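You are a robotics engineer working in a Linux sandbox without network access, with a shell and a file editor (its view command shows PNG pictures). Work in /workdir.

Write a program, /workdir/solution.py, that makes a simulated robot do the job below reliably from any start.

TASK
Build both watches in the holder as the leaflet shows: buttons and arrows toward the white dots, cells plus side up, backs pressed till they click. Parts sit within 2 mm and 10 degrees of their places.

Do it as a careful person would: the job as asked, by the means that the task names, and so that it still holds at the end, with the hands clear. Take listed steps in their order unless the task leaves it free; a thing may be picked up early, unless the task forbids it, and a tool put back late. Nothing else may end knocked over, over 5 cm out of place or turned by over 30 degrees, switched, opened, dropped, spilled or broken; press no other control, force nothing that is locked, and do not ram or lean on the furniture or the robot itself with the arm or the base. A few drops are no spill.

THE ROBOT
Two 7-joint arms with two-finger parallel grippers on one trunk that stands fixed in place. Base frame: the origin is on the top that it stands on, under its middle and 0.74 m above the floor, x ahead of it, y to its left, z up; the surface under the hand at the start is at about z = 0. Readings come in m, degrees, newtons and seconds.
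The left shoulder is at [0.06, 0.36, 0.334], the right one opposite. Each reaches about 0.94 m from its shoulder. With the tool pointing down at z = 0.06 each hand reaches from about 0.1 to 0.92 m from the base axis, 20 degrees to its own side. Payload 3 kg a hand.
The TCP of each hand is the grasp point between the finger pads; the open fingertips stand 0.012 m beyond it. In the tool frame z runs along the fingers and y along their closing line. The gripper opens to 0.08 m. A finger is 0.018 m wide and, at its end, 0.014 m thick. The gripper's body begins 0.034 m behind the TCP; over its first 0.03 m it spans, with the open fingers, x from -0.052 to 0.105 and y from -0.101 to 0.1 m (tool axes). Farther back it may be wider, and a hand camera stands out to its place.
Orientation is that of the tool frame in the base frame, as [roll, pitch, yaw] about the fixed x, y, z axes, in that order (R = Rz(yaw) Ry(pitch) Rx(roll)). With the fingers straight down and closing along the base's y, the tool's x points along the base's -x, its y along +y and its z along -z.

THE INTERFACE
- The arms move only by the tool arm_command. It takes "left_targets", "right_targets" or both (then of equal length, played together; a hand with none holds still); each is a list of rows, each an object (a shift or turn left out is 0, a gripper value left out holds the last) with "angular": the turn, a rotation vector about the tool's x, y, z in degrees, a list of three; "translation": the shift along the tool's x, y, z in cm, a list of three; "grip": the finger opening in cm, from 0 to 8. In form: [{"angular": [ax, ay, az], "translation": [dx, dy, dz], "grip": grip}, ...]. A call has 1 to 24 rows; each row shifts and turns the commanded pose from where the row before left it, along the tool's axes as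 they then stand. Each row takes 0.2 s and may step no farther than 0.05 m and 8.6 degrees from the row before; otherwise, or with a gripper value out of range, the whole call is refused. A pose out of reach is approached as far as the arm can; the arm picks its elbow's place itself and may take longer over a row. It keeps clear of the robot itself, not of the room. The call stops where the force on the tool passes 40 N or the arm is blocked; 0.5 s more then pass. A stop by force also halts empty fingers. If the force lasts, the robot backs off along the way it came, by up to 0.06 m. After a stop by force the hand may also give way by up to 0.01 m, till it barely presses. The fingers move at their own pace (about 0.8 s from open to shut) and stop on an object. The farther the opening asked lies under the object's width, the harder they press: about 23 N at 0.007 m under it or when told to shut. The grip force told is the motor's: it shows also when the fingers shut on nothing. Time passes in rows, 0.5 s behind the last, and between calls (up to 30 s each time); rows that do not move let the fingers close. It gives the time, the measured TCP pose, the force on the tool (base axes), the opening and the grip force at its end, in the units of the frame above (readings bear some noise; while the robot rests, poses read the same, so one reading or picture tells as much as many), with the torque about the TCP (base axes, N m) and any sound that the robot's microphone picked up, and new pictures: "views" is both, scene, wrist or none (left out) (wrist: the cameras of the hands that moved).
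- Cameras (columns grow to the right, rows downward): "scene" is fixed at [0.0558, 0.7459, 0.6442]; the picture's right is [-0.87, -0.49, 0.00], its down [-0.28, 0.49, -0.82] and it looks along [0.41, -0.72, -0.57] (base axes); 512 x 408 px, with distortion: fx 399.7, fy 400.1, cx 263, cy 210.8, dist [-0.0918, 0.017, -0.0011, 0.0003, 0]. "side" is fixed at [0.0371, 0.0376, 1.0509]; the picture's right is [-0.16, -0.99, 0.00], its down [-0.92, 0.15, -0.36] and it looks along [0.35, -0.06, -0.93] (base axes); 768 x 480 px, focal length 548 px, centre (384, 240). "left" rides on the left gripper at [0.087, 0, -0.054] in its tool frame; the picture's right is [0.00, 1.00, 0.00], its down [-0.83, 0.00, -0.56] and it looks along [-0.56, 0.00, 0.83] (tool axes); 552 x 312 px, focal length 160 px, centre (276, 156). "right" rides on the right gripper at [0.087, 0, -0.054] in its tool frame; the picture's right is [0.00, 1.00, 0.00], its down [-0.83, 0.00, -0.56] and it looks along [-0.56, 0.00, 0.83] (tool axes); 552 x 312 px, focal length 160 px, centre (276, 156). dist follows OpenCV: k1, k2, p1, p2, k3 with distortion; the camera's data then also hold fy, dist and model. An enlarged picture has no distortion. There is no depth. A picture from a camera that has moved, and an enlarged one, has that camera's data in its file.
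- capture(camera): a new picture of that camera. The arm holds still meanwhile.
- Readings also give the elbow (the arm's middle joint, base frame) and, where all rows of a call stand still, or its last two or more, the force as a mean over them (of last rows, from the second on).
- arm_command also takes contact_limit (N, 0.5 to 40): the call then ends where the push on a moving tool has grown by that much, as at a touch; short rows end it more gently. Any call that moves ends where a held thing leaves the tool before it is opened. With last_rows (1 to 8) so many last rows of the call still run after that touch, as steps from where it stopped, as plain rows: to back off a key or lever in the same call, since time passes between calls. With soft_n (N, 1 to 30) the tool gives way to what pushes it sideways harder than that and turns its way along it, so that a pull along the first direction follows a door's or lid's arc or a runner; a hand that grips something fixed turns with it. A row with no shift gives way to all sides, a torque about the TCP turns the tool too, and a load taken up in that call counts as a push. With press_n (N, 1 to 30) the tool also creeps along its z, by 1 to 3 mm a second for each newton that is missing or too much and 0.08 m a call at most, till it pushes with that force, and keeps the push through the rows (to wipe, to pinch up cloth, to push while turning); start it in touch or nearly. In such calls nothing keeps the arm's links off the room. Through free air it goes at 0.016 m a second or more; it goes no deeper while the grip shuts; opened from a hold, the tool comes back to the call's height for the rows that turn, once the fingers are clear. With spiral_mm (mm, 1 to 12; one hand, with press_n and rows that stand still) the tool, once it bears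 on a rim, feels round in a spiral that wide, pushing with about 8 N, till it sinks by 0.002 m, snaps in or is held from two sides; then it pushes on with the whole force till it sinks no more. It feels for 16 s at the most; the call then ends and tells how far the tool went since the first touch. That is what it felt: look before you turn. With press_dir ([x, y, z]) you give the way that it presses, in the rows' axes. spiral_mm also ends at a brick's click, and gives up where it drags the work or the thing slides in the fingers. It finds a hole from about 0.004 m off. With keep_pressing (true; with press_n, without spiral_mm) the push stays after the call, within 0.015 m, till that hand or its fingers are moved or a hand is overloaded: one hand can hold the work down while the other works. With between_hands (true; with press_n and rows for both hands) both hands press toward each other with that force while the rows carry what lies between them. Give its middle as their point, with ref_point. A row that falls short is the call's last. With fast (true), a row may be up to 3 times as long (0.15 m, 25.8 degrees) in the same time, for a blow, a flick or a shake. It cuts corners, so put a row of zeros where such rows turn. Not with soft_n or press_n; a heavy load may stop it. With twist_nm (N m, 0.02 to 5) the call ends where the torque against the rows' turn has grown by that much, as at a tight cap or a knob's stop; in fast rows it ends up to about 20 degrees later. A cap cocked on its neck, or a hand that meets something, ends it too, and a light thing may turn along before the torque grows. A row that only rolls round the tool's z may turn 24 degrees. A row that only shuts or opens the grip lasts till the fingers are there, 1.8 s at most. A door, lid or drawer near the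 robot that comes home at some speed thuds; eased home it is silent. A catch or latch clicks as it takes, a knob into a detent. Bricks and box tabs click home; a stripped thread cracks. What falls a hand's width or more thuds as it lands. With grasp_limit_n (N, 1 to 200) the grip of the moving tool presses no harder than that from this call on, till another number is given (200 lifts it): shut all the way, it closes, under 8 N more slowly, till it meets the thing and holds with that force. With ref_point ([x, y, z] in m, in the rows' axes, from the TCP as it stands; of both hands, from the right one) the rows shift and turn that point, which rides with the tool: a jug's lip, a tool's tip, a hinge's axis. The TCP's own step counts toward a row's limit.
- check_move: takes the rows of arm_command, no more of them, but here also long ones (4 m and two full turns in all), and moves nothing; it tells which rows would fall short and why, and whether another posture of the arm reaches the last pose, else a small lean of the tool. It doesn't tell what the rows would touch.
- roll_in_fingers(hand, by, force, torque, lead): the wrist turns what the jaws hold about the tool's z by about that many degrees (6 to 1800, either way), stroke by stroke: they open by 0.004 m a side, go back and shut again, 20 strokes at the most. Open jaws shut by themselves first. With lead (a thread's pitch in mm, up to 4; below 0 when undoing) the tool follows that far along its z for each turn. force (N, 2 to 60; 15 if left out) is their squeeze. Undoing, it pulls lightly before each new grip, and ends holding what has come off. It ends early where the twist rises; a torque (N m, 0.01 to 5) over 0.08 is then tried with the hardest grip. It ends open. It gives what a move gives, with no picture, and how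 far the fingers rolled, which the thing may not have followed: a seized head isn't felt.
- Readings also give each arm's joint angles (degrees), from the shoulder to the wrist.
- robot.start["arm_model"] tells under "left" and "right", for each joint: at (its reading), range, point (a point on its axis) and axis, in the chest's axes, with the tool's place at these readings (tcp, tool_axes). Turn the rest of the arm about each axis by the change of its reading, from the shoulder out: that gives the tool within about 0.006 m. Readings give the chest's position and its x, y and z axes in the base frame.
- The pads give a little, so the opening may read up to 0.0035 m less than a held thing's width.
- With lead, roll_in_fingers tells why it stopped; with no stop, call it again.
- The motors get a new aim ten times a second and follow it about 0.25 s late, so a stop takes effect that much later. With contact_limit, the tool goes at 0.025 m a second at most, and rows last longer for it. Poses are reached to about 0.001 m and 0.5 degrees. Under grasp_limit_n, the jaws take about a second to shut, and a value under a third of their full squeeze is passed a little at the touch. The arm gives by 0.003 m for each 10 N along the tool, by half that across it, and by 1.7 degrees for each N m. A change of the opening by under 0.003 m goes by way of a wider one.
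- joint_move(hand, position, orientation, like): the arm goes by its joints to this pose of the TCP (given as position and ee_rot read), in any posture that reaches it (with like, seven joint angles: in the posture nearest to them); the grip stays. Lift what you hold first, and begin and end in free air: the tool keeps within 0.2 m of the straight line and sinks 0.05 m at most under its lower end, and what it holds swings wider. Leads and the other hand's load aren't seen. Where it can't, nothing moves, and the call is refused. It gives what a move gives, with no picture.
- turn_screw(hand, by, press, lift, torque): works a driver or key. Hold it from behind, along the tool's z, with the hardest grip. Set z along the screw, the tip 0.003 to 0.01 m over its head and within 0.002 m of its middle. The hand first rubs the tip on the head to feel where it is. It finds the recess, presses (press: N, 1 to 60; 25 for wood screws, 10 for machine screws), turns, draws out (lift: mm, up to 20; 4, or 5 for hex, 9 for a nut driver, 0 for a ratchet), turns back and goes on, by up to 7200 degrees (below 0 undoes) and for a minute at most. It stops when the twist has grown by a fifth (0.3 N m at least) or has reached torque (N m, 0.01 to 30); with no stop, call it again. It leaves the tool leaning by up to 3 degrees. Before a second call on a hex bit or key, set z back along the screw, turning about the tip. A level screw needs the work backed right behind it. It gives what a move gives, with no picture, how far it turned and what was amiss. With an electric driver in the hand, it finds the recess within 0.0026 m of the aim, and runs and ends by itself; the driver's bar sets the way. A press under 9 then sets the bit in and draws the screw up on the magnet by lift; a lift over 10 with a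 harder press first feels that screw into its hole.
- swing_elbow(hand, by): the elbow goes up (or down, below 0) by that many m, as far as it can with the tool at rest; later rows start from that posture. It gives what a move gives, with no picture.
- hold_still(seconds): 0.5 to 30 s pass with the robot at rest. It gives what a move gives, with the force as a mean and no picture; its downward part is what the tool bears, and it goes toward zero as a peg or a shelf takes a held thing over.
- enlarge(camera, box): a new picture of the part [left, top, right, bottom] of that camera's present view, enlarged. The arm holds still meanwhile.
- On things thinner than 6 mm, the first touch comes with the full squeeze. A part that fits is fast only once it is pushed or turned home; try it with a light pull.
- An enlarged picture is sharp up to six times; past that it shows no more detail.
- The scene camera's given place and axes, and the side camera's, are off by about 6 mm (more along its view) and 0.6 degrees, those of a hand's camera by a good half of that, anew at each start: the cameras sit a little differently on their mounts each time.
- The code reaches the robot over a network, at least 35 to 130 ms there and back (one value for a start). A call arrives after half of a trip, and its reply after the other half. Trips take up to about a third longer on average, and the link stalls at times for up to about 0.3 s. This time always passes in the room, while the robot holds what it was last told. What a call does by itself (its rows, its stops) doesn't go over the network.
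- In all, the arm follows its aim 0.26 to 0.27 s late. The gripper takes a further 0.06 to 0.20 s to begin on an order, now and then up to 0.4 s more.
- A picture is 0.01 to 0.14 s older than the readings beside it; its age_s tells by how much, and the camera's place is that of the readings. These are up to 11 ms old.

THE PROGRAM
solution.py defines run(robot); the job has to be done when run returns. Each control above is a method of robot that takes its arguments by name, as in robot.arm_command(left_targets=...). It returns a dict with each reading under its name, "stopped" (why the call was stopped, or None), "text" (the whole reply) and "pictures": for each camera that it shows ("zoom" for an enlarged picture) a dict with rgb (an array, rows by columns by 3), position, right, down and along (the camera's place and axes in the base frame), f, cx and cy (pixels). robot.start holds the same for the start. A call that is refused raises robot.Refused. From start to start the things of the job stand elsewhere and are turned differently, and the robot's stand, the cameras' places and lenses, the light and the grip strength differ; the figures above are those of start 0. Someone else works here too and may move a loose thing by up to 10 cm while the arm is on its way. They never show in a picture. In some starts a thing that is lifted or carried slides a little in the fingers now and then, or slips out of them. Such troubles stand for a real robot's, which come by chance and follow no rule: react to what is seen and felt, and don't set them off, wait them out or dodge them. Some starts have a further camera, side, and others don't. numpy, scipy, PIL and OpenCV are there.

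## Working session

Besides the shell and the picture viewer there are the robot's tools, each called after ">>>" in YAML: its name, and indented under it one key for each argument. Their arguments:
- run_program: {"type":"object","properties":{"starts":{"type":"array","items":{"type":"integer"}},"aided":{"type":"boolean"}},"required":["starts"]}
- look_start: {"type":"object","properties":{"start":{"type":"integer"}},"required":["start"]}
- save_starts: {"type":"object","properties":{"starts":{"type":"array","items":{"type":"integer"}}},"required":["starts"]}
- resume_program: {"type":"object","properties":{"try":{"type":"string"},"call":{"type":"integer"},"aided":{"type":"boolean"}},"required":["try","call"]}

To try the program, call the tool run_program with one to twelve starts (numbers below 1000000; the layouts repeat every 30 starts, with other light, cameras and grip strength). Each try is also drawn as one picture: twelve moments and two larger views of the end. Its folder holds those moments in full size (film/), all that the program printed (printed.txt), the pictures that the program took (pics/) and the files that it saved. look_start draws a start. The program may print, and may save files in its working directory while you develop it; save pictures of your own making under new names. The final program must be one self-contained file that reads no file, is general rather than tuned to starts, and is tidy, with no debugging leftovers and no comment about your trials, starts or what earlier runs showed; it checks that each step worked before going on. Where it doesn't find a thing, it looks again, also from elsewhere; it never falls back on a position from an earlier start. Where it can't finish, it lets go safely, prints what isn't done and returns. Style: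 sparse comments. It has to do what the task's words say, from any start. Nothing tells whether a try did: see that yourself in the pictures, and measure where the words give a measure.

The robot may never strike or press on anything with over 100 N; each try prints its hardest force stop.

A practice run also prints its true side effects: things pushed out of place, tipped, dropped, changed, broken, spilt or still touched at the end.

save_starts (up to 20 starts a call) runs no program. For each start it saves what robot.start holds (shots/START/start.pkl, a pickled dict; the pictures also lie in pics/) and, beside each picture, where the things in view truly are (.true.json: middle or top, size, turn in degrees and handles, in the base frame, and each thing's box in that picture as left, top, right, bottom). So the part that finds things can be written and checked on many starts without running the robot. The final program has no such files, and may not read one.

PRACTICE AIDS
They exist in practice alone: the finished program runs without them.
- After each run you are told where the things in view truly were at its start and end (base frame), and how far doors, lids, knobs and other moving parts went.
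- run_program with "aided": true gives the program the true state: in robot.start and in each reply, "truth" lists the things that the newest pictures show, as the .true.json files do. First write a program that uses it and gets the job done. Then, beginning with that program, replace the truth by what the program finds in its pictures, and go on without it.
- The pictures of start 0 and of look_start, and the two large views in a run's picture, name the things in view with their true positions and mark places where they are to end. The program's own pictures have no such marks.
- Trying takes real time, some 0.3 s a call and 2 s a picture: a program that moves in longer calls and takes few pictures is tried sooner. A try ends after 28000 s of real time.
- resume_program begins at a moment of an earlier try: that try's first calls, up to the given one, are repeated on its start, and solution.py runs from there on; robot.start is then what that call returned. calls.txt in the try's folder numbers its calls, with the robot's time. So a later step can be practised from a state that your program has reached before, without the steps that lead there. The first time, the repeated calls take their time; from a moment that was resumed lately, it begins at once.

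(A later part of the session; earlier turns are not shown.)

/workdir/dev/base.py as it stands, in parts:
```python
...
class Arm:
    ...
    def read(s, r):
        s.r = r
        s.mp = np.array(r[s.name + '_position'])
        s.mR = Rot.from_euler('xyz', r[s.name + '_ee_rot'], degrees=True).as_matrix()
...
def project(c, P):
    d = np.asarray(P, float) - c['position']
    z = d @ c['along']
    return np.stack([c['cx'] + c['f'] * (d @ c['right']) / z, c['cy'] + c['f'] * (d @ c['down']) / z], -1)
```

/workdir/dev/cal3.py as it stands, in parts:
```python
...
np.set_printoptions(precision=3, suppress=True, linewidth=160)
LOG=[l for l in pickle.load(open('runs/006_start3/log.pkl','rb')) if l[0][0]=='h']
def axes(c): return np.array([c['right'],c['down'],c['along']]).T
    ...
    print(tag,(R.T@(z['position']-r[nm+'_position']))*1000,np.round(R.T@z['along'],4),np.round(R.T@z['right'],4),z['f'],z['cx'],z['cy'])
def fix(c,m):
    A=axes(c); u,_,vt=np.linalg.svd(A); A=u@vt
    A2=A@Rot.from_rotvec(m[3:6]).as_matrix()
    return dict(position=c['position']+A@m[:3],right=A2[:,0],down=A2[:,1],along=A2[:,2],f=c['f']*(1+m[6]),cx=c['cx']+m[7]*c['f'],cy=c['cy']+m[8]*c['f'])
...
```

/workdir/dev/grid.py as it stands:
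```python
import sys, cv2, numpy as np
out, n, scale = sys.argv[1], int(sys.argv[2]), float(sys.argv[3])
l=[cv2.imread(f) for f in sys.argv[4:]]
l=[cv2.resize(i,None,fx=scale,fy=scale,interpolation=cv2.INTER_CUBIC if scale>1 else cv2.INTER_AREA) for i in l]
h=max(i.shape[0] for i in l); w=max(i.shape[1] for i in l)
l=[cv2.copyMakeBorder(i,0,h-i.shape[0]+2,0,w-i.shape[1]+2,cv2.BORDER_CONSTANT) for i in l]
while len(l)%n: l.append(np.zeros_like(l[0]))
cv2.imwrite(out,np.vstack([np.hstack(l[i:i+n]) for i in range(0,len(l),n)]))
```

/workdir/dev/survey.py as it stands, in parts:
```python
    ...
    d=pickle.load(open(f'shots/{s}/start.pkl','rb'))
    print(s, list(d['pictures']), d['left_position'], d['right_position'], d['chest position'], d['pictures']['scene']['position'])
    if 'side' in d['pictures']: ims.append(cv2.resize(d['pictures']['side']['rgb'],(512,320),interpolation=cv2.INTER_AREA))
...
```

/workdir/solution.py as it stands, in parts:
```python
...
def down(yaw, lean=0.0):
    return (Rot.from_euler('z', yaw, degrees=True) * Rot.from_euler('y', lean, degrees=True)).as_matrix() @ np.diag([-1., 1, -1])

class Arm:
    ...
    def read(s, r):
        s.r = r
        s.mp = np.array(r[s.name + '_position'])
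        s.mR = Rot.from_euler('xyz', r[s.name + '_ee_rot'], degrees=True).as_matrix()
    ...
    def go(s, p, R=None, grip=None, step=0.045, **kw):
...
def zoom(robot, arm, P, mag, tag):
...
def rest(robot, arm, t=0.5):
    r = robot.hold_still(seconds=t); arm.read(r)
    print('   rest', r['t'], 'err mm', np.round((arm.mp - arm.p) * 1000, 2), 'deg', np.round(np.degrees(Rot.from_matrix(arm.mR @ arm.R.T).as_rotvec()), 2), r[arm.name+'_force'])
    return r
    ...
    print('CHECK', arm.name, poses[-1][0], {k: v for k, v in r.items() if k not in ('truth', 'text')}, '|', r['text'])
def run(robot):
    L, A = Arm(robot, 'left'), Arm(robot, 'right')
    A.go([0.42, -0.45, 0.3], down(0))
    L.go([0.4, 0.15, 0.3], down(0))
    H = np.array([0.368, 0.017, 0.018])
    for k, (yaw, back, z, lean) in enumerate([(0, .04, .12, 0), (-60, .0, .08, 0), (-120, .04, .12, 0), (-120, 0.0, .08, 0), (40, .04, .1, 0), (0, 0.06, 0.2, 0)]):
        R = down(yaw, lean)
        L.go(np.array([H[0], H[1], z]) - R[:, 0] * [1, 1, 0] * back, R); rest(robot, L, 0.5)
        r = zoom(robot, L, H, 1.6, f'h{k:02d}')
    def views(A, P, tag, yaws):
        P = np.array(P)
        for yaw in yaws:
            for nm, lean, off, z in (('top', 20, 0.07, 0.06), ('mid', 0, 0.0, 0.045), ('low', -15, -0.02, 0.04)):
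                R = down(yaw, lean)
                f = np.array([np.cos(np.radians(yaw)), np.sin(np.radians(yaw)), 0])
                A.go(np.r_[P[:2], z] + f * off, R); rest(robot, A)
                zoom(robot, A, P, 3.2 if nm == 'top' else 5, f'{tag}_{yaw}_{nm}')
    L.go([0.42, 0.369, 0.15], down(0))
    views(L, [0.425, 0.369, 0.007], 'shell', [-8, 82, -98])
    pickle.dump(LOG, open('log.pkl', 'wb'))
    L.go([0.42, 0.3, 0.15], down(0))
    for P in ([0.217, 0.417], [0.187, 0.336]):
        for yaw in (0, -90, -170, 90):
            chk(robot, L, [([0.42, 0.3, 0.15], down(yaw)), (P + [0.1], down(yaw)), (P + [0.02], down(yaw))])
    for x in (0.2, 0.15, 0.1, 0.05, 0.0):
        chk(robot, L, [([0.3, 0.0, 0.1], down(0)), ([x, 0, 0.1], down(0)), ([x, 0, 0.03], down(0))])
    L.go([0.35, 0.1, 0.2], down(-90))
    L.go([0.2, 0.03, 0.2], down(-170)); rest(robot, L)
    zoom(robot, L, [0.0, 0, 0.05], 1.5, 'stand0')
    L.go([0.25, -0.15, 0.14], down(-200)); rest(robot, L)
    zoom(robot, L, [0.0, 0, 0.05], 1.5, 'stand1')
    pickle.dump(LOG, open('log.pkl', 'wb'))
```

View /workdir/view/a.png

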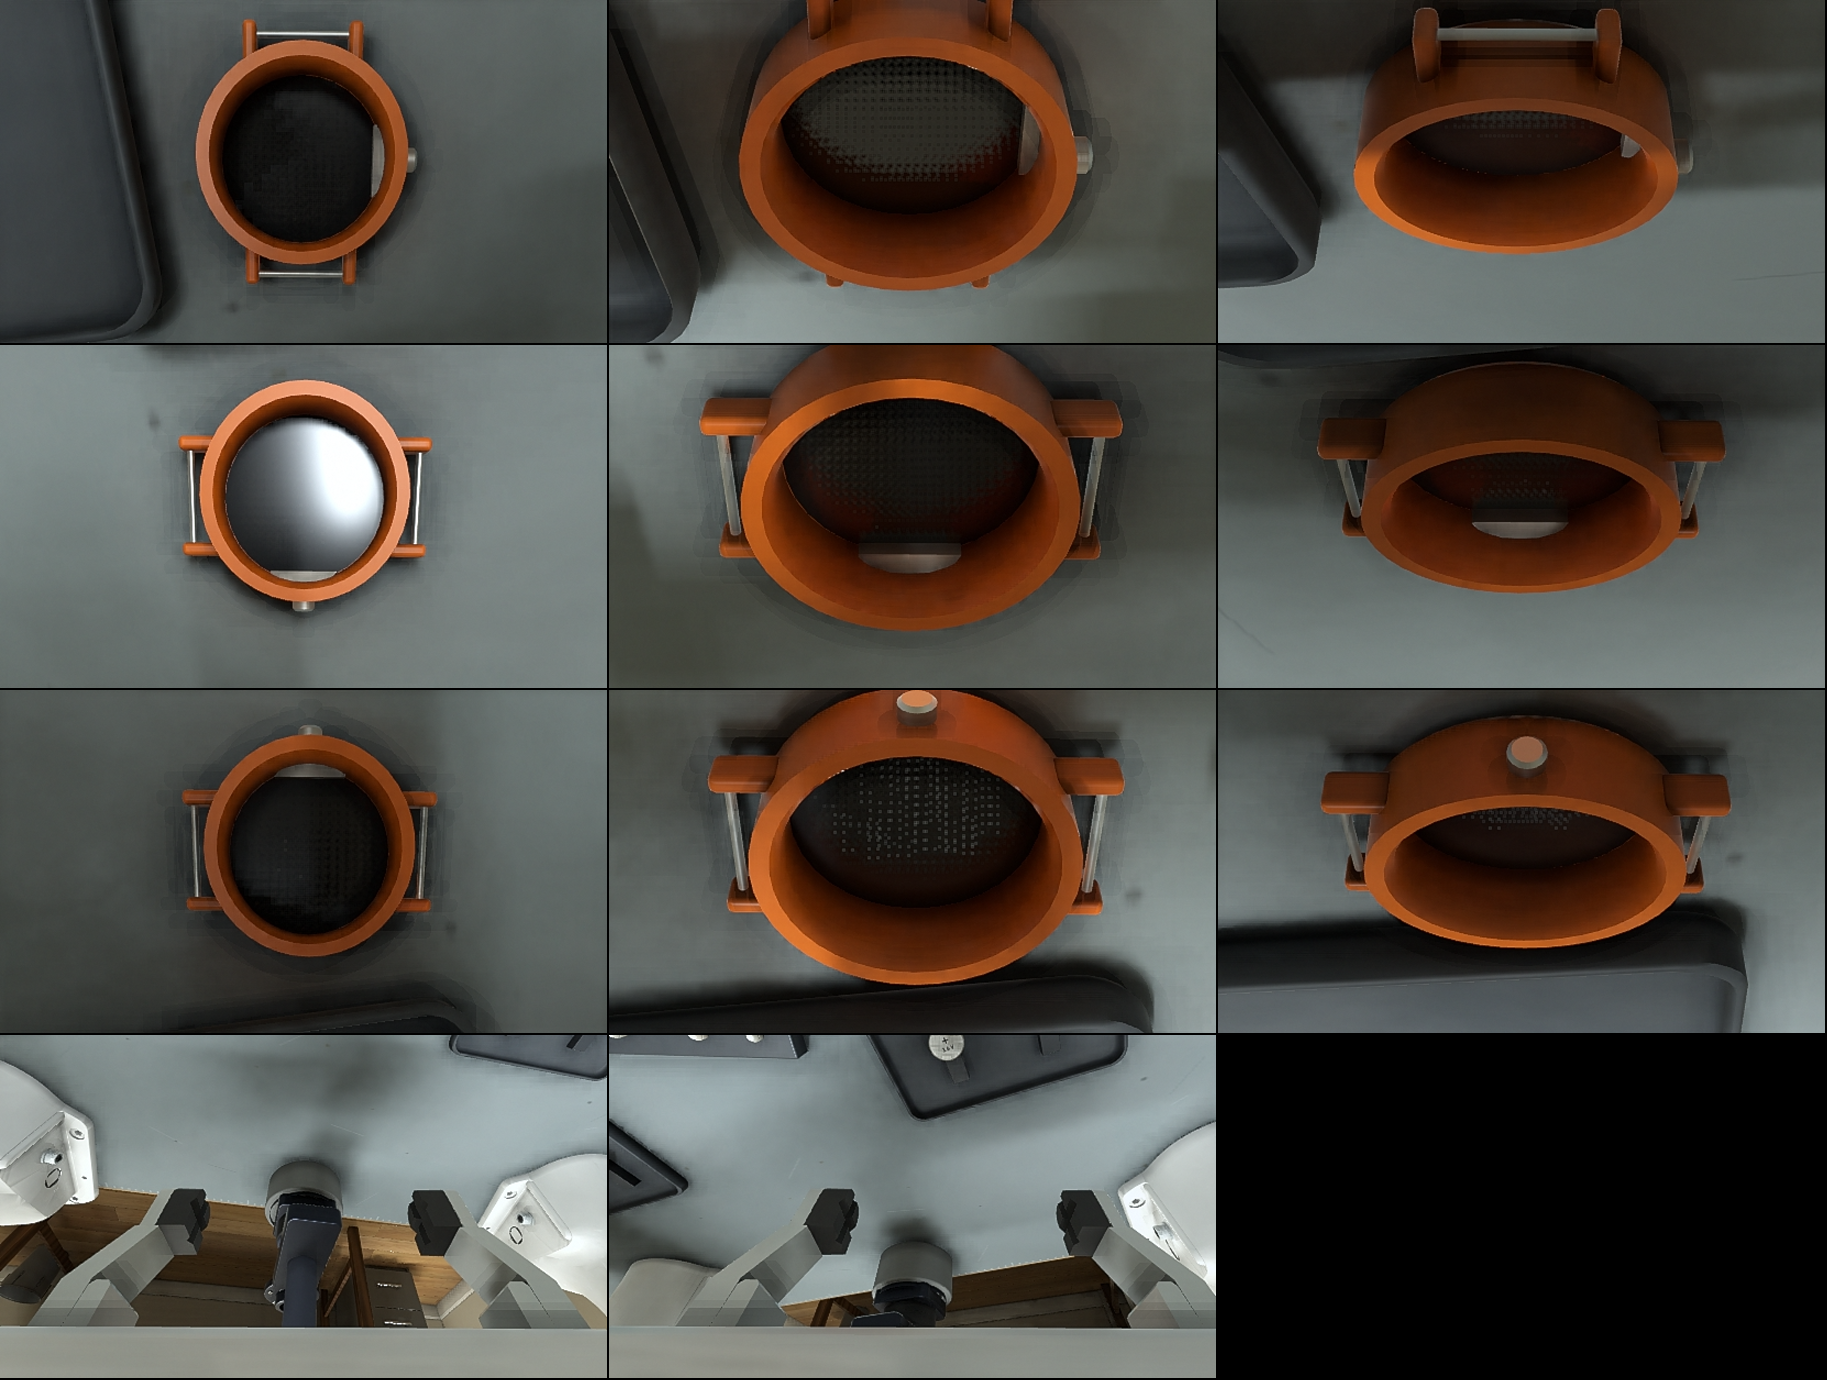

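```bash
cd /workdir; cat > dev/meas2.py <<'E'
import sys; sys.path.insert(0,'dev')
from base import *
from scipy.ndimage import map_coordinates, gaussian_filter1d
from scipy.optimize import least_squares
np.set_printoptions(precision=2, suppress=True, linewidth=160)
LOG={l[0]:l for l in pickle.load(open('runs/006_start3/log.pkl','rb'))}
def axes(c): return np.array([c['right'],c['down'],c['along']]).T
m=np.r_[np.array([0.083,4.054,-2.143])/1000,np.radians([-0.086,-0.136,-0.05])]
def fix(c):
    A=axes(c); u,_,vt=np.linalg.svd(A); A=u@vt
    A2=A@Rot.from_rotvec(m[3:6]).as_matrix()
    return dict(c,position=c['position']+A@m[:3]-[0,0,.00116],right=A2[:,0],down=A2[:,1],along=A2[:,2])
def samp(c,P):
    q=project(c,P); return np.stack([map_coordinates(c['rgb'][...,k].astype(float),[q[...,1],q[...,0]],order=1,mode='nearest') for k in range(3)],-1)
def onplane(c,uv,z):
    d=np.c_[(uv[:,0]-c['cx'])/c['f'],(uv[:,1]-c['cy'])/c['f'],np.ones(len(uv))]@axes(c).T
    return c['position']+d*((z-c['position'][2])/d[:,2])[:,None]
a=np.linspace(0,2*np.pi,120,endpoint=False); e=np.c_[np.cos(a),np.sin(a),0*a]
def edge(c,C,R,w):
    s=np.arange(-w,w,.00003)
    pr=samp(c,C+(R+s[:,None,None])*e); g=np.linalg.norm(gaussian_filter1d(pr,5,axis=0,order=1),axis=2)
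    k=g.argmax(0); P=C+(R+s[k])[:,None]*e; q=project(c,P)
    return q[(k>0)&(k<len(s)-1)&((q>3)&(q<[548,308])).all(1)]
V={k:fix(v[2]) for k,v in LOG.items() if k.startswith('shell')}
x=np.array([.425,.369,.014,.019,.0225])
for w in (.0015,.001,.0006,.0004):
    obs=[(c,j,edge(c,x[:3],x[3+j],w)) for c in V.values() for j in (0,1)]
    x=least_squares(lambda x:np.concatenate([(np.linalg.norm(onplane(c,q,x[2])-x[:3],axis=1)-x[3+j])*1000 for c,j,q in obs]),x,loss='soft_l1',f_scale=.1,x_scale=.001).x
print(x*1000)
out=[]
for k,c in V.items():
    y=x.copy()
    for w in (.0008,.0004):
        obs=[(c,j,edge(c,y[:3],y[3+j],w)) for j in (0,1)]
        s=least_squares(lambda y:np.concatenate([(np.linalg.norm(onplane(c,q,x[2])-np.r_[y[:2],x[2]],axis=1)-y[3+j])*1000 for c,j,q in obs]),y,loss='soft_l1',f_scale=.05,x_scale=.001); y=s.x
    print(k,y*1000,np.median(abs(s.fun)))
    R=Rot.from_euler('z',82,degrees=True).as_matrix(); C=np.r_[y[:2],x[2]-.014]
    g=np.arange(-.032,.032,.0001); X,Y=np.meshgrid(g,g)
    if k=='shell_-8_top':
        for z in (.007,.005): out.append(samp(c,C+np.stack([X,-Y,0*X+z],-1)@R.T))
    if k=='shell_-98_low': out.append(samp(c,C+np.stack([0*X+.0255,X,-Y/2],-1)@R.T*1)); out.append(samp(c,C+np.stack([0*X+.0135,X,-Y/2],-1)@R.T))
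    if k=='shell_82_low': out.append(samp(c,C+np.stack([0*X+.0165,X,-Y/2],-1)@R.T))
    if k=='shell_82_top': out.append(samp(c,C+np.stack([X,-Y,0*X+.005],-1)@R.T))
for o in out:
    o[::50,::5]=255; o[::5,::50]=255
out=[o.astype(np.uint8) for o in out]
cv2.imwrite('view/a.png',np.vstack([np.hstack(out[:3]),np.hstack(out[3:6])])[...,::-1])
E
python3 dev/meas2.py
```

```text
[424.79 368.46  13.54  20.14  23.  ]
shell_-8_top [425.01 368.44  11.34  20.09  22.93] 0.014729000650196694
shell_-8_mid [424.66 368.36  13.26  20.1   22.9 ] 0.03109030835982997
shell_-8_low [408.17 370.52   4.19  17.29  19.72] 0.09973174497850644
shell_82_top [424.35 369.16   9.33  19.49  22.34] 0.07922721298606224
shell_82_mid [424.92 368.96  13.42  20.27  23.18] 0.05223140296921336
shell_82_low [425.32 371.91  79.02  20.8   23.68] 0.14445131238947395
shell_-98_top [424.95 368.16  15.83  20.17  23.04] 0.01483290956821176
shell_-98_mid [424.68 367.06  27.07  20.46  23.37] 0.1463826437218662
shell_-98_low [424.36 365.86  20.92  20.62  23.52] 0.14843857363419644
```

View /workdir/view/a.png

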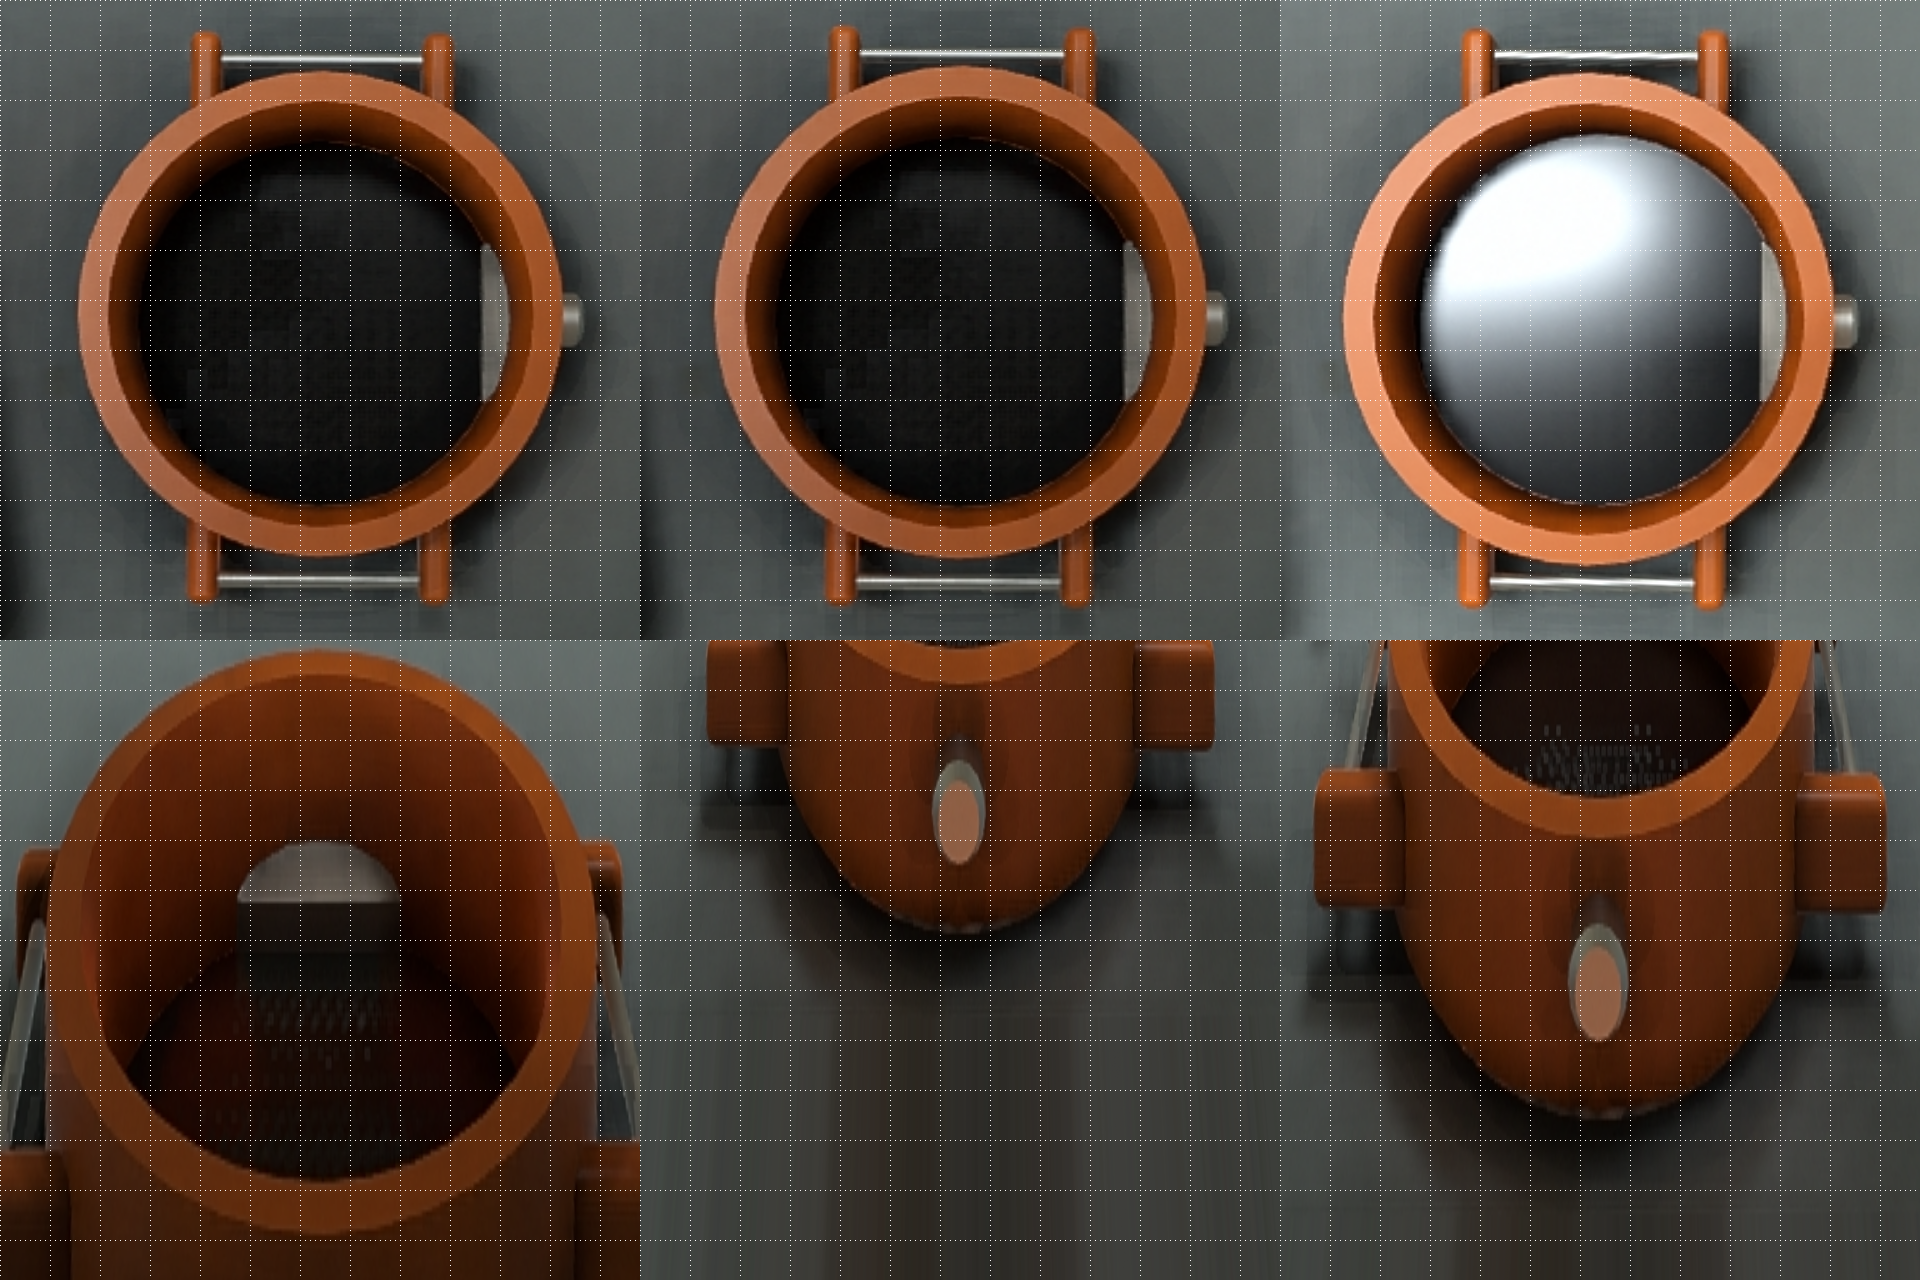

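```bash
cd /workdir; cat > dev/meas3.py <<'E'
import sys; sys.path.insert(0,'dev')
from base import *
from scipy.ndimage import map_coordinates
np.set_printoptions(precision=2, suppress=True, linewidth=160)
def axes(c): return np.array([c['right'],c['down'],c['along']]).T
N=np.array([[0,1,0],[-.8268,0,-.5625],[-.5625,0,.8268]]).T
def rel(z,r,nm):
    R=Rot.from_euler('xyz',r[nm+'_ee_rot'],degrees=True).as_matrix()
    return np.r_[(R.T@(z['position']-r[nm+'_position']))*1000,np.degrees(Rot.from_matrix(R.T@axes(z)@N.T).as_rotvec())]
for nm in ('left','right'):
    D=[]
    for s in range(30):
        d=pickle.load(open(f'shots/{s}/start.pkl','rb')); D.append(np.r_[rel(d['pictures'][nm],d,nm),d['pictures'][nm]['f']])
    D=np.array(D); print(nm,D.mean(0),D.std(0)); print(D[:6])
for run in ('005_start3','006_start3'):
    D=np.array([rel(l[2],l[3],l[1]) for l in pickle.load(open(f'runs/{run}/log.pkl','rb'))]); print(run,D.mean(0),D.std(0)); print(D[:12])
E
python3 dev/meas3.py; python3 dev/grid.py view/a.png 2 1.7 runs/004_start3/z_f00.png runs/004_start3/z_f40.png runs/004_start3/z_f80.png
```

```text
left [ 86.69  -0.02 -53.85  -0.     0.01  -0.04 160.5 ] [0.41 0.39 0.27 0.05 0.05 0.07 0.  ]
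[[ 86.8   -0.5  -54.1   -0.07  -0.05   0.   160.5 ]
 [ 86.4    0.2  -54.4   -0.03   0.06  -0.08 160.5 ]
 [ 86.1   -0.4  -54.     0.01  -0.01  -0.05 160.5 ]
 [ 86.8    0.3  -54.1   -0.12   0.06  -0.06 160.5 ]
 [ 86.3    0.   -53.7   -0.05   0.05  -0.05 160.5 ]
 [ 87.1   -0.   -53.7    0.06  -0.02  -0.07 160.5 ]]
right [ 86.5   -0.01 -53.06   0.     0.01  -0.03 160.5 ] [0.38 0.2  0.49 0.05 0.06 0.07 0.  ]
[[ 86.6   -0.   -53.3   -0.06  -0.04   0.01 160.5 ]
 [ 86.6   -0.1  -53.3   -0.04   0.05  -0.05 160.5 ]
 [ 86.6   -0.1  -53.3    0.01  -0.01  -0.04 160.5 ]
 [ 86.3    0.1  -53.3   -0.1    0.06  -0.06 160.5 ]
 [ 86.5    0.1  -53.5   -0.03   0.04  -0.03 160.5 ]
 [ 86.7    0.3  -52.9    0.06  -0.02  -0.06 160.5 ]]
005_start3 [ 86.54  -0.03 -53.17  -0.04  -0.05  -0.  ] [0.21 0.13 0.16 0.06 0.06 0.04]
[[ 86.41  -0.11 -53.13  -0.14  -0.02  -0.01]
 [ 86.45   0.13 -53.2   -0.1   -0.08   0.02]
 [ 86.78   0.12 -53.32  -0.05  -0.07   0.  ]
 [ 86.45  -0.26 -53.02  -0.05  -0.01  -0.08]
 [ 86.45  -0.18 -53.2   -0.12  -0.08   0.04]
 [ 86.7   -0.25 -53.13  -0.11  -0.08  -0.01]
 [ 86.42  -0.01 -53.05  -0.02  -0.11  -0.07]
 [ 86.29   0.22 -53.1   -0.02  -0.06   0.03]
 [ 86.44  -0.06 -52.85  -0.04  -0.1    0.04]
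 [ 86.49  -0.12 -53.12  -0.04   0.08  -0.05]
 [ 86.71  -0.15 -53.35  -0.1    0.07  -0.06]
 [ 86.66   0.13 -53.2   -0.04   0.09   0.05]]
006_start3 [ 86.73  -0.02 -53.91  -0.02   0.03  -0.02] [0.32 0.4  0.17 0.09 0.09 0.03]
[[ 86.9    0.4  -53.9   -0.11   0.06  -0.05]
 [ 86.98  -0.24 -53.85   0.04   0.11  -0.01]
 [ 86.48  -0.38 -53.7    0.11   0.09   0.01]
 [ 86.53  -0.29 -54.     0.12   0.07   0.01]
 [ 86.59   0.45 -54.    -0.09   0.03  -0.02]
 [ 86.81   0.2  -53.9   -0.12   0.03   0.01]
 [ 87.23  -0.06 -53.82  -0.12   0.11  -0.02]
 [ 86.85   0.2  -53.7   -0.14   0.08   0.01]
 [ 87.2   -0.05 -54.22  -0.14   0.11  -0.01]
 [ 86.74   0.67 -53.76  -0.07  -0.13  -0.07]
 [ 86.44   0.44 -54.1   -0.06  -0.11   0.04]
 [ 86.09   0.51 -53.65  -0.03  -0.12   0.01]]
```

```bash
cd /workdir; python3 - <<'E'
s=open('/workdir/solution.py').read()
s=s[:s.index('def run(robot)')]+'''
def run(robot):
    L, A = Arm(robot, 'left'), Arm(robot, 'right')
    A.go([0.42, -0.45, 0.3], down(0))
    L.go([0.4, 0.15, 0.3], down(0))
    H = np.array([0.368, 0.017, 0.018]) + 0.045 * np.array([np.cos(np.radians(-111)), np.sin(np.radians(-111)), 0])
    L.go([H[0], H[1], 0.05], down(0))
    steps = [[0,0,0]]*2 + [[.3,0,0]]*5 + [[-.3,0,0]]*4 + [[0,.3,0]]*4 + [[0,0,-.3]]*4 + [[0,0,5],[0,0,-5],[4,0,0],[-4,0,0],[0,-4,0],[0,4,0],[0,0,15],[0,0,-15]]
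    for k, d in enumerate(steps):
        L.go(L.p + np.array(d) / 1000); rest(robot, L)
        zoom(robot, L, H, 5, f's{k:02d}')
        LOG[-1][3]['cmd'] = L.p.copy()
    L.go([0.25, 0.05, 0.12], down(0))
    for g in (0.08, 0.0):
        r = L.go(L.p, grip=g); r = rest(robot, L)
        for sg in ((1, -1) if g else (0,)):
            zoom(robot, L, L.mp + L.mR @ [0, sg * (g / 2 + 0.005), 0.003], 6, f'f{int(g*1000):02d}{sg}')
    L.go([H[0], H[1], 0.036], down(0))
    for k in range(16):
        r = L.go(L.p - [0, 0, 0.0005]); r = rest(robot, L, 1.0)
        print('TOUCH', L.p[2], L.mp[2], r['left_mean force'])
        if k > 5:
            zoom(robot, L, H, 5, f't{k:02d}'); LOG[-1][3]['cmd'] = L.p.copy()
        if abs(r['left_mean force'][2]) > 10: break
    L.go([H[0], H[1], 0.06], down(0))
    pickle.dump(LOG, open('log.pkl', 'wb'))
'''
open('/workdir/solution.py','w').write(s)
E
```

```text
(no output)
```

>>> run_program:
  starts: [3]
  aided: true

```text
start 3: the program ran to its end; ended at 114 s after 136 calls; force stops 0; side effects: none; picture: runs/007_start3/film.png
truly, at the start (base frame, m): twin case holder middle [0.368, 0.017, 0.013], turned -111.0 degrees; teal watch shell middle [0.278, 0.396, 0.007], turned 62.0 degrees; green display board middle [0.406, -0.15, 0.014], turned -65.0 degrees; white spacer ring middle [0.34, -0.151, 0.015], turned -90.0 degrees; coin cell middle [0.278, -0.151, 0.015], turned -90.0 degrees; orange watch shell middle [0.425, 0.369, 0.007], turned 82.0 degrees; green display board middle [0.406, -0.218, 0.014], turned -110.0 degrees; white spacer ring middle [0.34, -0.219, 0.015], turned -90.0 degrees; coin cell middle [0.278, -0.219, 0.015], turned -50.0 degrees; steel back cover middle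 [0.388, 0.209, 0.015], turned -90.0 degrees; steel back cover middle [0.292, 0.209, 0.015], turned -90.0 degrees; watch leaflet middle [0.624, 0.05, 0.133], turned -82.0 degrees; movement tray middle [0.34, -0.185, 0.006], turned -90.0 degrees; case tray middle [0.34, 0.245, 0.006], turned -90.0 degrees
truly, at the end (base frame, m): twin case holder middle [0.368, 0.017, 0.013], turned -111.0 degrees; teal watch shell middle [0.278, 0.396, 0.007], turned 62.0 degrees; green display board middle [0.406, -0.15, 0.014], turned -65.0 degrees; white spacer ring middle [0.34, -0.151, 0.015], turned -90.0 degrees; coin cell middle [0.278, -0.151, 0.015], turned -90.0 degrees; orange watch shell middle [0.425, 0.369, 0.007], turned 82.0 degrees; green display board middle [0.406, -0.218, 0.014], turned -110.0 degrees; white spacer ring middle [0.34, -0.219, 0.015], turned -90.0 degrees; coin cell middle [0.278, -0.219, 0.015], turned -50.0 degrees; steel back cover middle [0.388, 0.209, 0.015], turned -90.0 degrees; steel back cover middle [0.292, 0.209, 0.015], turned -90.0 degrees; movement tray middle [0.34, -0.185, 0.006], turned -90.0 degrees; case tray middle [0.34, 0.245, 0.006], turned -90.0 degrees; watch leaflet middle [0.624, 0.05, 0.133], turned -82.0 degrees
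137.8, -21.0, 17.7, 68.2]
   rest 92.0 err mm [ 0.13 -1.09  0.6 ] deg [-0. -0.  0.] [0.4, -0.3, 0.0]
TOUCH 0.031999999999999994 0.0326 [0.1, 0.17, -0.22]
left go [ 0.3519 -0.025   0.0315] err mm [ 0.03  0.01 -0.2 ] deg [-0. -0.  0.] None [0.1, 0.9, -0.5] [35.2, 26.4, 14.1, 137.9, -21.1, 17.6, 68.2]
   rest 94.7 err mm [ 0.43 -0.29  0.5 ] deg [-0. -0.  0.] [0.2, 0.1, -0.6]
TOUCH 0.03149999999999999 0.032 [0.12, -0.01, -0.17]
left go [ 0.3519 -0.025   0.031 ] err mm [ 0.43 -0.29  1.  ] deg [-0. -0.  0.] None [0.2, 0.0, 0.5] [35.2, 26.3, 14.2, 137.8, -21.1, 17.6, 68.2]
   rest 97.3 err mm [ 0.43 -0.29  1.  ] deg [-0. -0.  0.] [0.1, -0.5, 0.8]
TOUCH 0.030999999999999993 0.032 [-0.12, -0.05, 0.07]
left go [ 0.3519 -0.025   0.0305] err mm [ 0.33 -0.39  0.5 ] deg [-0. -0.  0.] None [-0.3, 0.4, -0.5] [35.3, 26.5, 14.1, 137.8, -21.2, 17.5, 68.3]
   rest 100.0 err mm [ 0.33 -0.39  0.6 ] deg [-0. -0.  0.] [0.0, 0.5, -1.5]
TOUCH 0.030499999999999992 0.0311 [0.1, 0.06, 0.37]
left go [ 0.3519 -0.025   0.03  ] err mm [ 0.33 -0.39  1.1 ] deg [-0. -0.  0.] None [0.7, 0.8, 0.9] [35.3, 26.5, 14.1, 137.8, -21.2, 17.5, 68.3]
   rest 102.7 err mm [ 0.33 -0.39  1.1 ] deg [-0. -0.  0.] [0.6, -0.7, 0.3]
TOUCH 0.029999999999999992 0.0311 [0.08, -0.06, -0.07]
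left go [ 0.3519 -0.025   0.0295] err mm [ 0.43 -0.49  0.9 ] deg [-0.  -0.   0.1] None [0.5, -0.1, 0.6] [35.4, 26.6, 14.0, 137.8, -21.2, 17.4, 68.3]
   rest 105.3 err mm [ 0.43 -0.49  0.9 ] deg [-0. -0.  0.] [-1.0, 0.4, 0.9]
TOUCH 0.02949999999999999 0.0304 [-0.13, 0.37, 0.94]
left go [ 0.3519 -0.025   0.029 ] err mm [ 0.43 -0.49  1.4 ] deg [-0. -0.  0.] None [-0.7, 0.6, 2.9] [35.4, 26.6, 14.0, 137.8, -21.2, 17.4, 68.3]
   rest 108.0 err mm [ 0.43 -0.49  1.4 ] deg [-0. -0.  0.] [0.7, 0.2, 4.1]
TOUCH 0.02899999999999999 0.0304 [-0.5, 0.63, 2.9]
left go [ 0.3519 -0.025   0.0285] err mm [ 0.43 -0.49  1.9 ] deg [-0. -0.  0.] None [-0.4, -0.1, 2.1] [35.4, 26.6, 14.0, 137.8, -21.2, 17.4, 68.3]
   rest 110.7 err mm [ 0.43 -0.49  1.9 ] deg [-0. -0.  0.] [-0.3, 1.0, 3.1]
TOUCH 0.02849999999999999 0.0304 [-0.67, 0.84, 3.12]
left go [ 0.3519 -0.025   0.028 ] err mm [ 0.43 -0.49  2.4 ] deg [-0. -0.  0.] None [-1.5, 1.5, 5.9] [35.4, 26.6, 14.0, 137.8, -21.2, 17.4, 68.3]
   rest 113.3 err mm [ 0.43 -0.49  2.4 ] deg [-0. -0.  0.] [-0.7, 1.8, 4.8]
TOUCH 0.02799999999999999 0.0304 [-1.45, 1.66, 5.62]
left go [ 0.3519 -0.025   0.06  ] err mm [ 0.73  0.41 -0.1 ] deg [-0. -0.  0.] None [0.1, 0.6, -0.1] [32.9, 21.8, 17.1, 139.2, -18.1, 20.8, 65.8]
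```

```bash
cd /workdir; cat > dev/meas4.py <<'E'
import sys; sys.path.insert(0,'dev')
from base import *
from scipy.ndimage import map_coordinates, gaussian_filter1d
from scipy.optimize import least_squares
np.set_printoptions(precision=2, suppress=True, linewidth=160,sign=' ',floatmode='fixed')
LOG=[l for l in pickle.load(open('runs/007_start3/log.pkl','rb')) if l[0][0]=='s']
def axes(c): return np.array([c['right'],c['down'],c['along']]).T
m=np.r_[np.array([0.083,4.054,-2.143])/1000,np.radians([-0.086,-0.136,-0.05])]
def fix(c):
    A=axes(c); u,_,vt=np.linalg.svd(A); A=u@vt
    A2=A@Rot.from_rotvec(m[3:6]).as_matrix()
    return dict(c,position=c['position']+A@m[:3],right=A2[:,0],down=A2[:,1],along=A2[:,2])
def samp(c,P):
    q=project(c,P); im=c['rgb'].astype(float); return map_coordinates(im[...,0]-im[...,2],[q[...,1],q[...,0]],order=1,mode='nearest')
def onplane(c,uv,z):
    d=np.c_[(uv[:,0]-c['cx'])/c['f'],(uv[:,1]-c['cy'])/c['f'],np.ones(len(uv))]@axes(c).T
    return c['position']+d*((z-c['position'][2])/d[:,2])[:,None]
a=np.linspace(0,2*np.pi,120,endpoint=False); e=np.c_[np.cos(a),np.sin(a),0*a]
def edge(c,C,R,w):
    s=np.arange(-w,w,.00001)
    g=-gaussian_filter1d(samp(c,C+(R+s[:,None,None])*e),15,axis=0,order=1)
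    k=g.argmax(0); P=C+(R+s[k])[:,None]*e; q=project(c,P)
    return q[(k>0)&(k<len(s)-1)&((q>3)&(q<[548,308])).all(1)]
x=np.array([.3519,-.025,.019]); X0=None
print('cmd | reading-cmd | camplace-cmd | seen holder by camplace | true cam motion - cmd | camrot')
for tag,nm,z,r,_ in LOG:
    c=fix(z)
    for w in (.003,.001,.0005):
        q=edge(c,x,.021,w)
        x=least_squares(lambda x:(np.linalg.norm(onplane(c,q,x[2])-x,axis=1)-.021)*1000,x,loss='soft_l1',f_scale=.05,x_scale=.001).x
    if X0 is None: X0=x.copy(); C0=r['cmd']; P0=z['position']; A0=axes(z); print(x*1000)
    dc=r['cmd']-C0
    print(dc*1000,(r['left_position']-r['cmd'])*1000,(z['position']-P0-dc)*1000,(x-X0)*1000,(z['position']-P0-dc-(x-X0))*1000,np.degrees(Rot.from_matrix(axes(z)@A0.T).as_rotvec()))
E
python3 dev/meas4.py
```

```text
cmd | reading-cmd | camplace-cmd | seen holder by camplace | true cam motion - cmd | camrot
[352.05 -24.62  19.15]
[ 0.00  0.00  0.00] [ 0.53  0.21  1.00] [ 0.00  0.00  0.00] [ 0.00  0.00  0.00] [ 0.00  0.00  0.00] [-0.00 -0.00  0.00]
[ 0.00  0.00  0.00] [ 0.53  0.21  1.00] [ 0.00  0.00  0.00] [-0.00  0.00  0.01] [ 0.00 -0.00 -0.01] [-0.00 -0.00  0.00]
[ 0.30  0.00  0.00] [ 0.23  0.21  1.00] [-0.30  0.00 -0.10] [-0.00  0.03 -0.07] [-0.30 -0.03 -0.03] [-0.00 -0.00  0.01]
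[ 0.60  0.00  0.00] [-0.07  0.11  0.10] [-0.40 -0.10 -1.20] [ 0.17 -0.11 -0.14] [-0.57  0.01 -1.06] [-0.03 -0.01  0.01]
[ 0.90  0.00  0.00] [ 0.73 -0.19  0.00] [-0.00 -0.10 -0.90] [-0.14  0.09  0.16] [ 0.14 -0.19 -1.06] [-0.02  0.01 -0.00]
[ 1.20  0.00  0.00] [ 0.43 -0.19 -0.10] [-0.30 -0.10 -0.90] [-0.14  0.07  0.18] [-0.16 -0.17 -1.08] [-0.02  0.01 -0.00]
[ 1.50  0.00  0.00] [ 0.13 -0.19 -0.10] [-0.60 -0.10 -0.90] [-0.13  0.07  0.18] [-0.47 -0.17 -1.08] [-0.02  0.01 -0.00]
[ 1.20  0.00  0.00] [ 0.43 -0.19 -0.10] [-0.30 -0.10 -0.90] [-0.14  0.08  0.18] [-0.16 -0.18 -1.08] [-0.02  0.01 -0.00]
[ 0.90  0.00  0.00] [ 0.73 -0.09 -0.10] [-0.00 -0.10 -0.90] [-0.14  0.07  0.18] [ 0.14 -0.17 -1.08] [-0.02  0.01 -0.00]
[ 0.60  0.00  0.00] [ 1.03 -0.19 -0.10] [ 0.30 -0.10 -0.90] [-0.14  0.07  0.18] [ 0.44 -0.17 -1.08] [-0.02  0.01 -0.00]
[ 0.30  0.00  0.00] [ 0.23 -0.09 -0.10] [-0.50  0.20 -1.10] [-0.25  0.17  0.01] [-0.25  0.03 -1.11] [-0.03  0.02  0.01]
[ 0.30  0.30  0.00] [ 0.23 -0.39 -0.10] [-0.50 -0.10 -1.10] [-0.25  0.18  0.02] [-0.25 -0.28 -1.12] [-0.03  0.01  0.01]
[ 0.30  0.60  0.00] [ 0.23 -0.69 -0.10] [-0.50 -0.40 -1.10] [-0.26  0.17  0.00] [-0.24 -0.57 -1.10] [-0.03  0.01  0.01]
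[ 0.30  0.90  0.00] [ 0.23 -0.99 -0.10] [-0.50 -0.70 -1.10] [-0.26  0.18  0.02] [-0.24 -0.88 -1.12] [-0.03  0.01  0.01]
[ 0.30  1.20  0.00] [ 0.43 -0.19 -0.10] [ 0.10 -0.20 -1.30] [ 0.15 -0.01 -0.13] [-0.05 -0.19 -1.17] [-0.01  0.00 -0.01]
[ 0.30  1.20 -0.30] [ 0.43 -0.19  0.20] [ 0.10 -0.20 -1.00] [ 0.14 -0.00 -0.15] [-0.04 -0.20 -0.85] [-0.01  0.00 -0.01]
[ 0.30  1.20 -0.60] [ 0.43 -0.19  0.50] [ 0.10 -0.20 -0.70] [ 0.14 -0.01 -0.14] [-0.04 -0.19 -0.56] [-0.01  0.00 -0.01]
[ 0.30  1.20 -0.90] [ 0.43 -0.19  0.80] [ 0.10 -0.20 -0.40] [ 0.14 -0.00 -0.13] [-0.04 -0.20 -0.27] [-0.01  0.00 -0.01]
[ 0.30  1.20 -1.20] [ 0.43 -0.09  0.30] [-0.20 -0.30 -1.00] [-0.17 -0.08 -0.02] [-0.03 -0.22 -0.98] [-0.01  0.00 -0.01]
[ 0.30  1.20  3.80] [ 0.33  0.11  0.00] [-0.20 -0.00 -1.20] [-0.06  0.18 -0.09] [-0.14 -0.18 -1.11] [-0.01  0.01  0.00]
[ 0.30  1.20 -1.20] [ 0.33 -0.29  0.50] [-0.30 -0.20 -0.70] [-0.20  0.01 -0.03] [-0.10 -0.21 -0.67] [-0.03 -0.01  0.01]
[ 4.30  1.20 -1.20] [ 0.53 -0.19  0.50] [-0.00 -0.40 -0.70] [ 0.01 -0.14 -0.11] [-0.01 -0.26 -0.59] [-0.01  0.02  0.01]
[ 0.30  1.20 -1.20] [ 0.33 -0.39  0.40] [-0.30 -0.50 -0.70] [-0.13 -0.06 -0.04] [-0.17 -0.44 -0.66] [-0.01  0.03 -0.00]
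[ 0.30 -2.80 -1.20] [ 0.03  0.01  0.50] [-0.80  0.30 -0.90] [-0.10  0.24 -0.27] [-0.70  0.06 -0.63] [-0.01  0.01  0.02]
[ 0.30  1.20 -1.20] [ 0.03 -0.49  0.30] [-0.40 -0.50 -0.70] [ 0.02 -0.06 -0.03] [-0.42 -0.44 -0.67] [-0.01  0.01  0.01]
[  0.30   1.20  13.80] [-0.17 -0.19 -0.30] [-0.60 -0.10 -1.60] [-0.02  0.20 -0.28] [-0.58 -0.30 -1.32] [-0.01  0.00 -0.01]
[ 0.30  1.20 -1.20] [ 0.33 -0.19 -0.10] [-0.20 -0.30 -1.50] [-0.08 -0.07 -0.23] [-0.12 -0.23 -1.27] [-0.01  0.00  0.01]
```

```bash
cd /workdir; sed 's/^def fix(c,m):/for l in LOG:\n    z,r=l[2],l[3]; R=Rot.from_euler("xyz",r["left_ee_rot"],degrees=True).as_matrix(); z.update(position=r["left_position"]+R@[.0867,0,-.0539],right=R@[0,1,0],down=R@[-.8268,0,-.5625],along=R@[-.5625,0,.8268])\ndef fix(c,m):/' dev/cal3.py > dev/cal2.py; python3 dev/cal2.py | tail -2; sed 's/^def fix(c,m):/for l in LOG:\n    z,r=l[2],l[3]; R=axes(z)@np.array([[0,1,0],[-.8268,0,-.5625],[-.5625,0,.8268]]); z.update(position=r["left_position"]+R@[.0867,0,-.0539])\ndef fix(c,m):/' dev/cal3.py > dev/cal2.py; python3 dev/cal2.py | tail -2;  python3 dev/grid.py view/a.png 2 1.6 runs/007_start3/z_f*.png
```

```text
H [368.317  17.025   7.667] -111.49548484916082 [   44.994    20.923 33581.802 -7214.342] mount [-0.015 -2.388  7.519] [-0.11  -0.095  0.012] [ 0. -0. -0.] mad 0.06615037151326553
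0 0 90 [-0.046 -0.078  0.005] 0.023 | 0 1 90 [-0.036 -0.117 -0.017] 0.024 | 1 0 90 [-0.016  0.009  0.055] 0.03 | 1 1 90 [0.068 0.104 0.01 ] 0.028 | 2 0 90 [ 0.011 -0.138  0.067] 0.035 | 2 1 90 [ 0.012 -0.108 -0.035] 0.02 | 3 0 90 [-0.026  0.07   0.073] 0.037 | 3 1 90 [ 0.021  0.086 -0.053] 0.027 | 4 0 90 [ 0.097  0.099 -0.018] 0.021 | 4 1 90 [ 0.06   0.048 -0.002] 0.023 | 5 0 90 [-0.013  0.049 -0.015] 0.025 | 5 1 90 [-0.158 -0.016 -0.072] 0.033 | H [368.246  17.201  -1.382] -111.5541805474793 [    44.965     20.91  -35568.538  79522.564] mount [ 0.532 -7.434 15.092] [-0.104 -0.284 -0.01 ] [ 0.  0. -0.] mad 0.05607921276789413
0 0 90 [-0.026 -0.1    0.026] 0.024 | 0 1 90 [-0.061 -0.081 -0.022] 0.026 | 1 0 90 [ 0.003 -0.08   0.061] 0.035 | 1 1 90 [ 0.064  0.1   -0.023] 0.035 | 2 0 90 [-0.063 -0.06   0.055] 0.035 | 2 1 90 [-0.011 -0.051 -0.006] 0.02 | 3 0 90 [0.004 0.112 0.041] 0.042 | 3 1 90 [ 0.051 -0.002 -0.036] 0.032 | 4 0 90 [ 0.063  0.043 -0.   ] 0.02 | 4 1 90 [ 0.025  0.    -0.008] 0.025 | 5 0 90 [0.005 0.09  0.001] 0.026 | 5 1 90 [-0.075  0.047 -0.069] 0.033 | 
```

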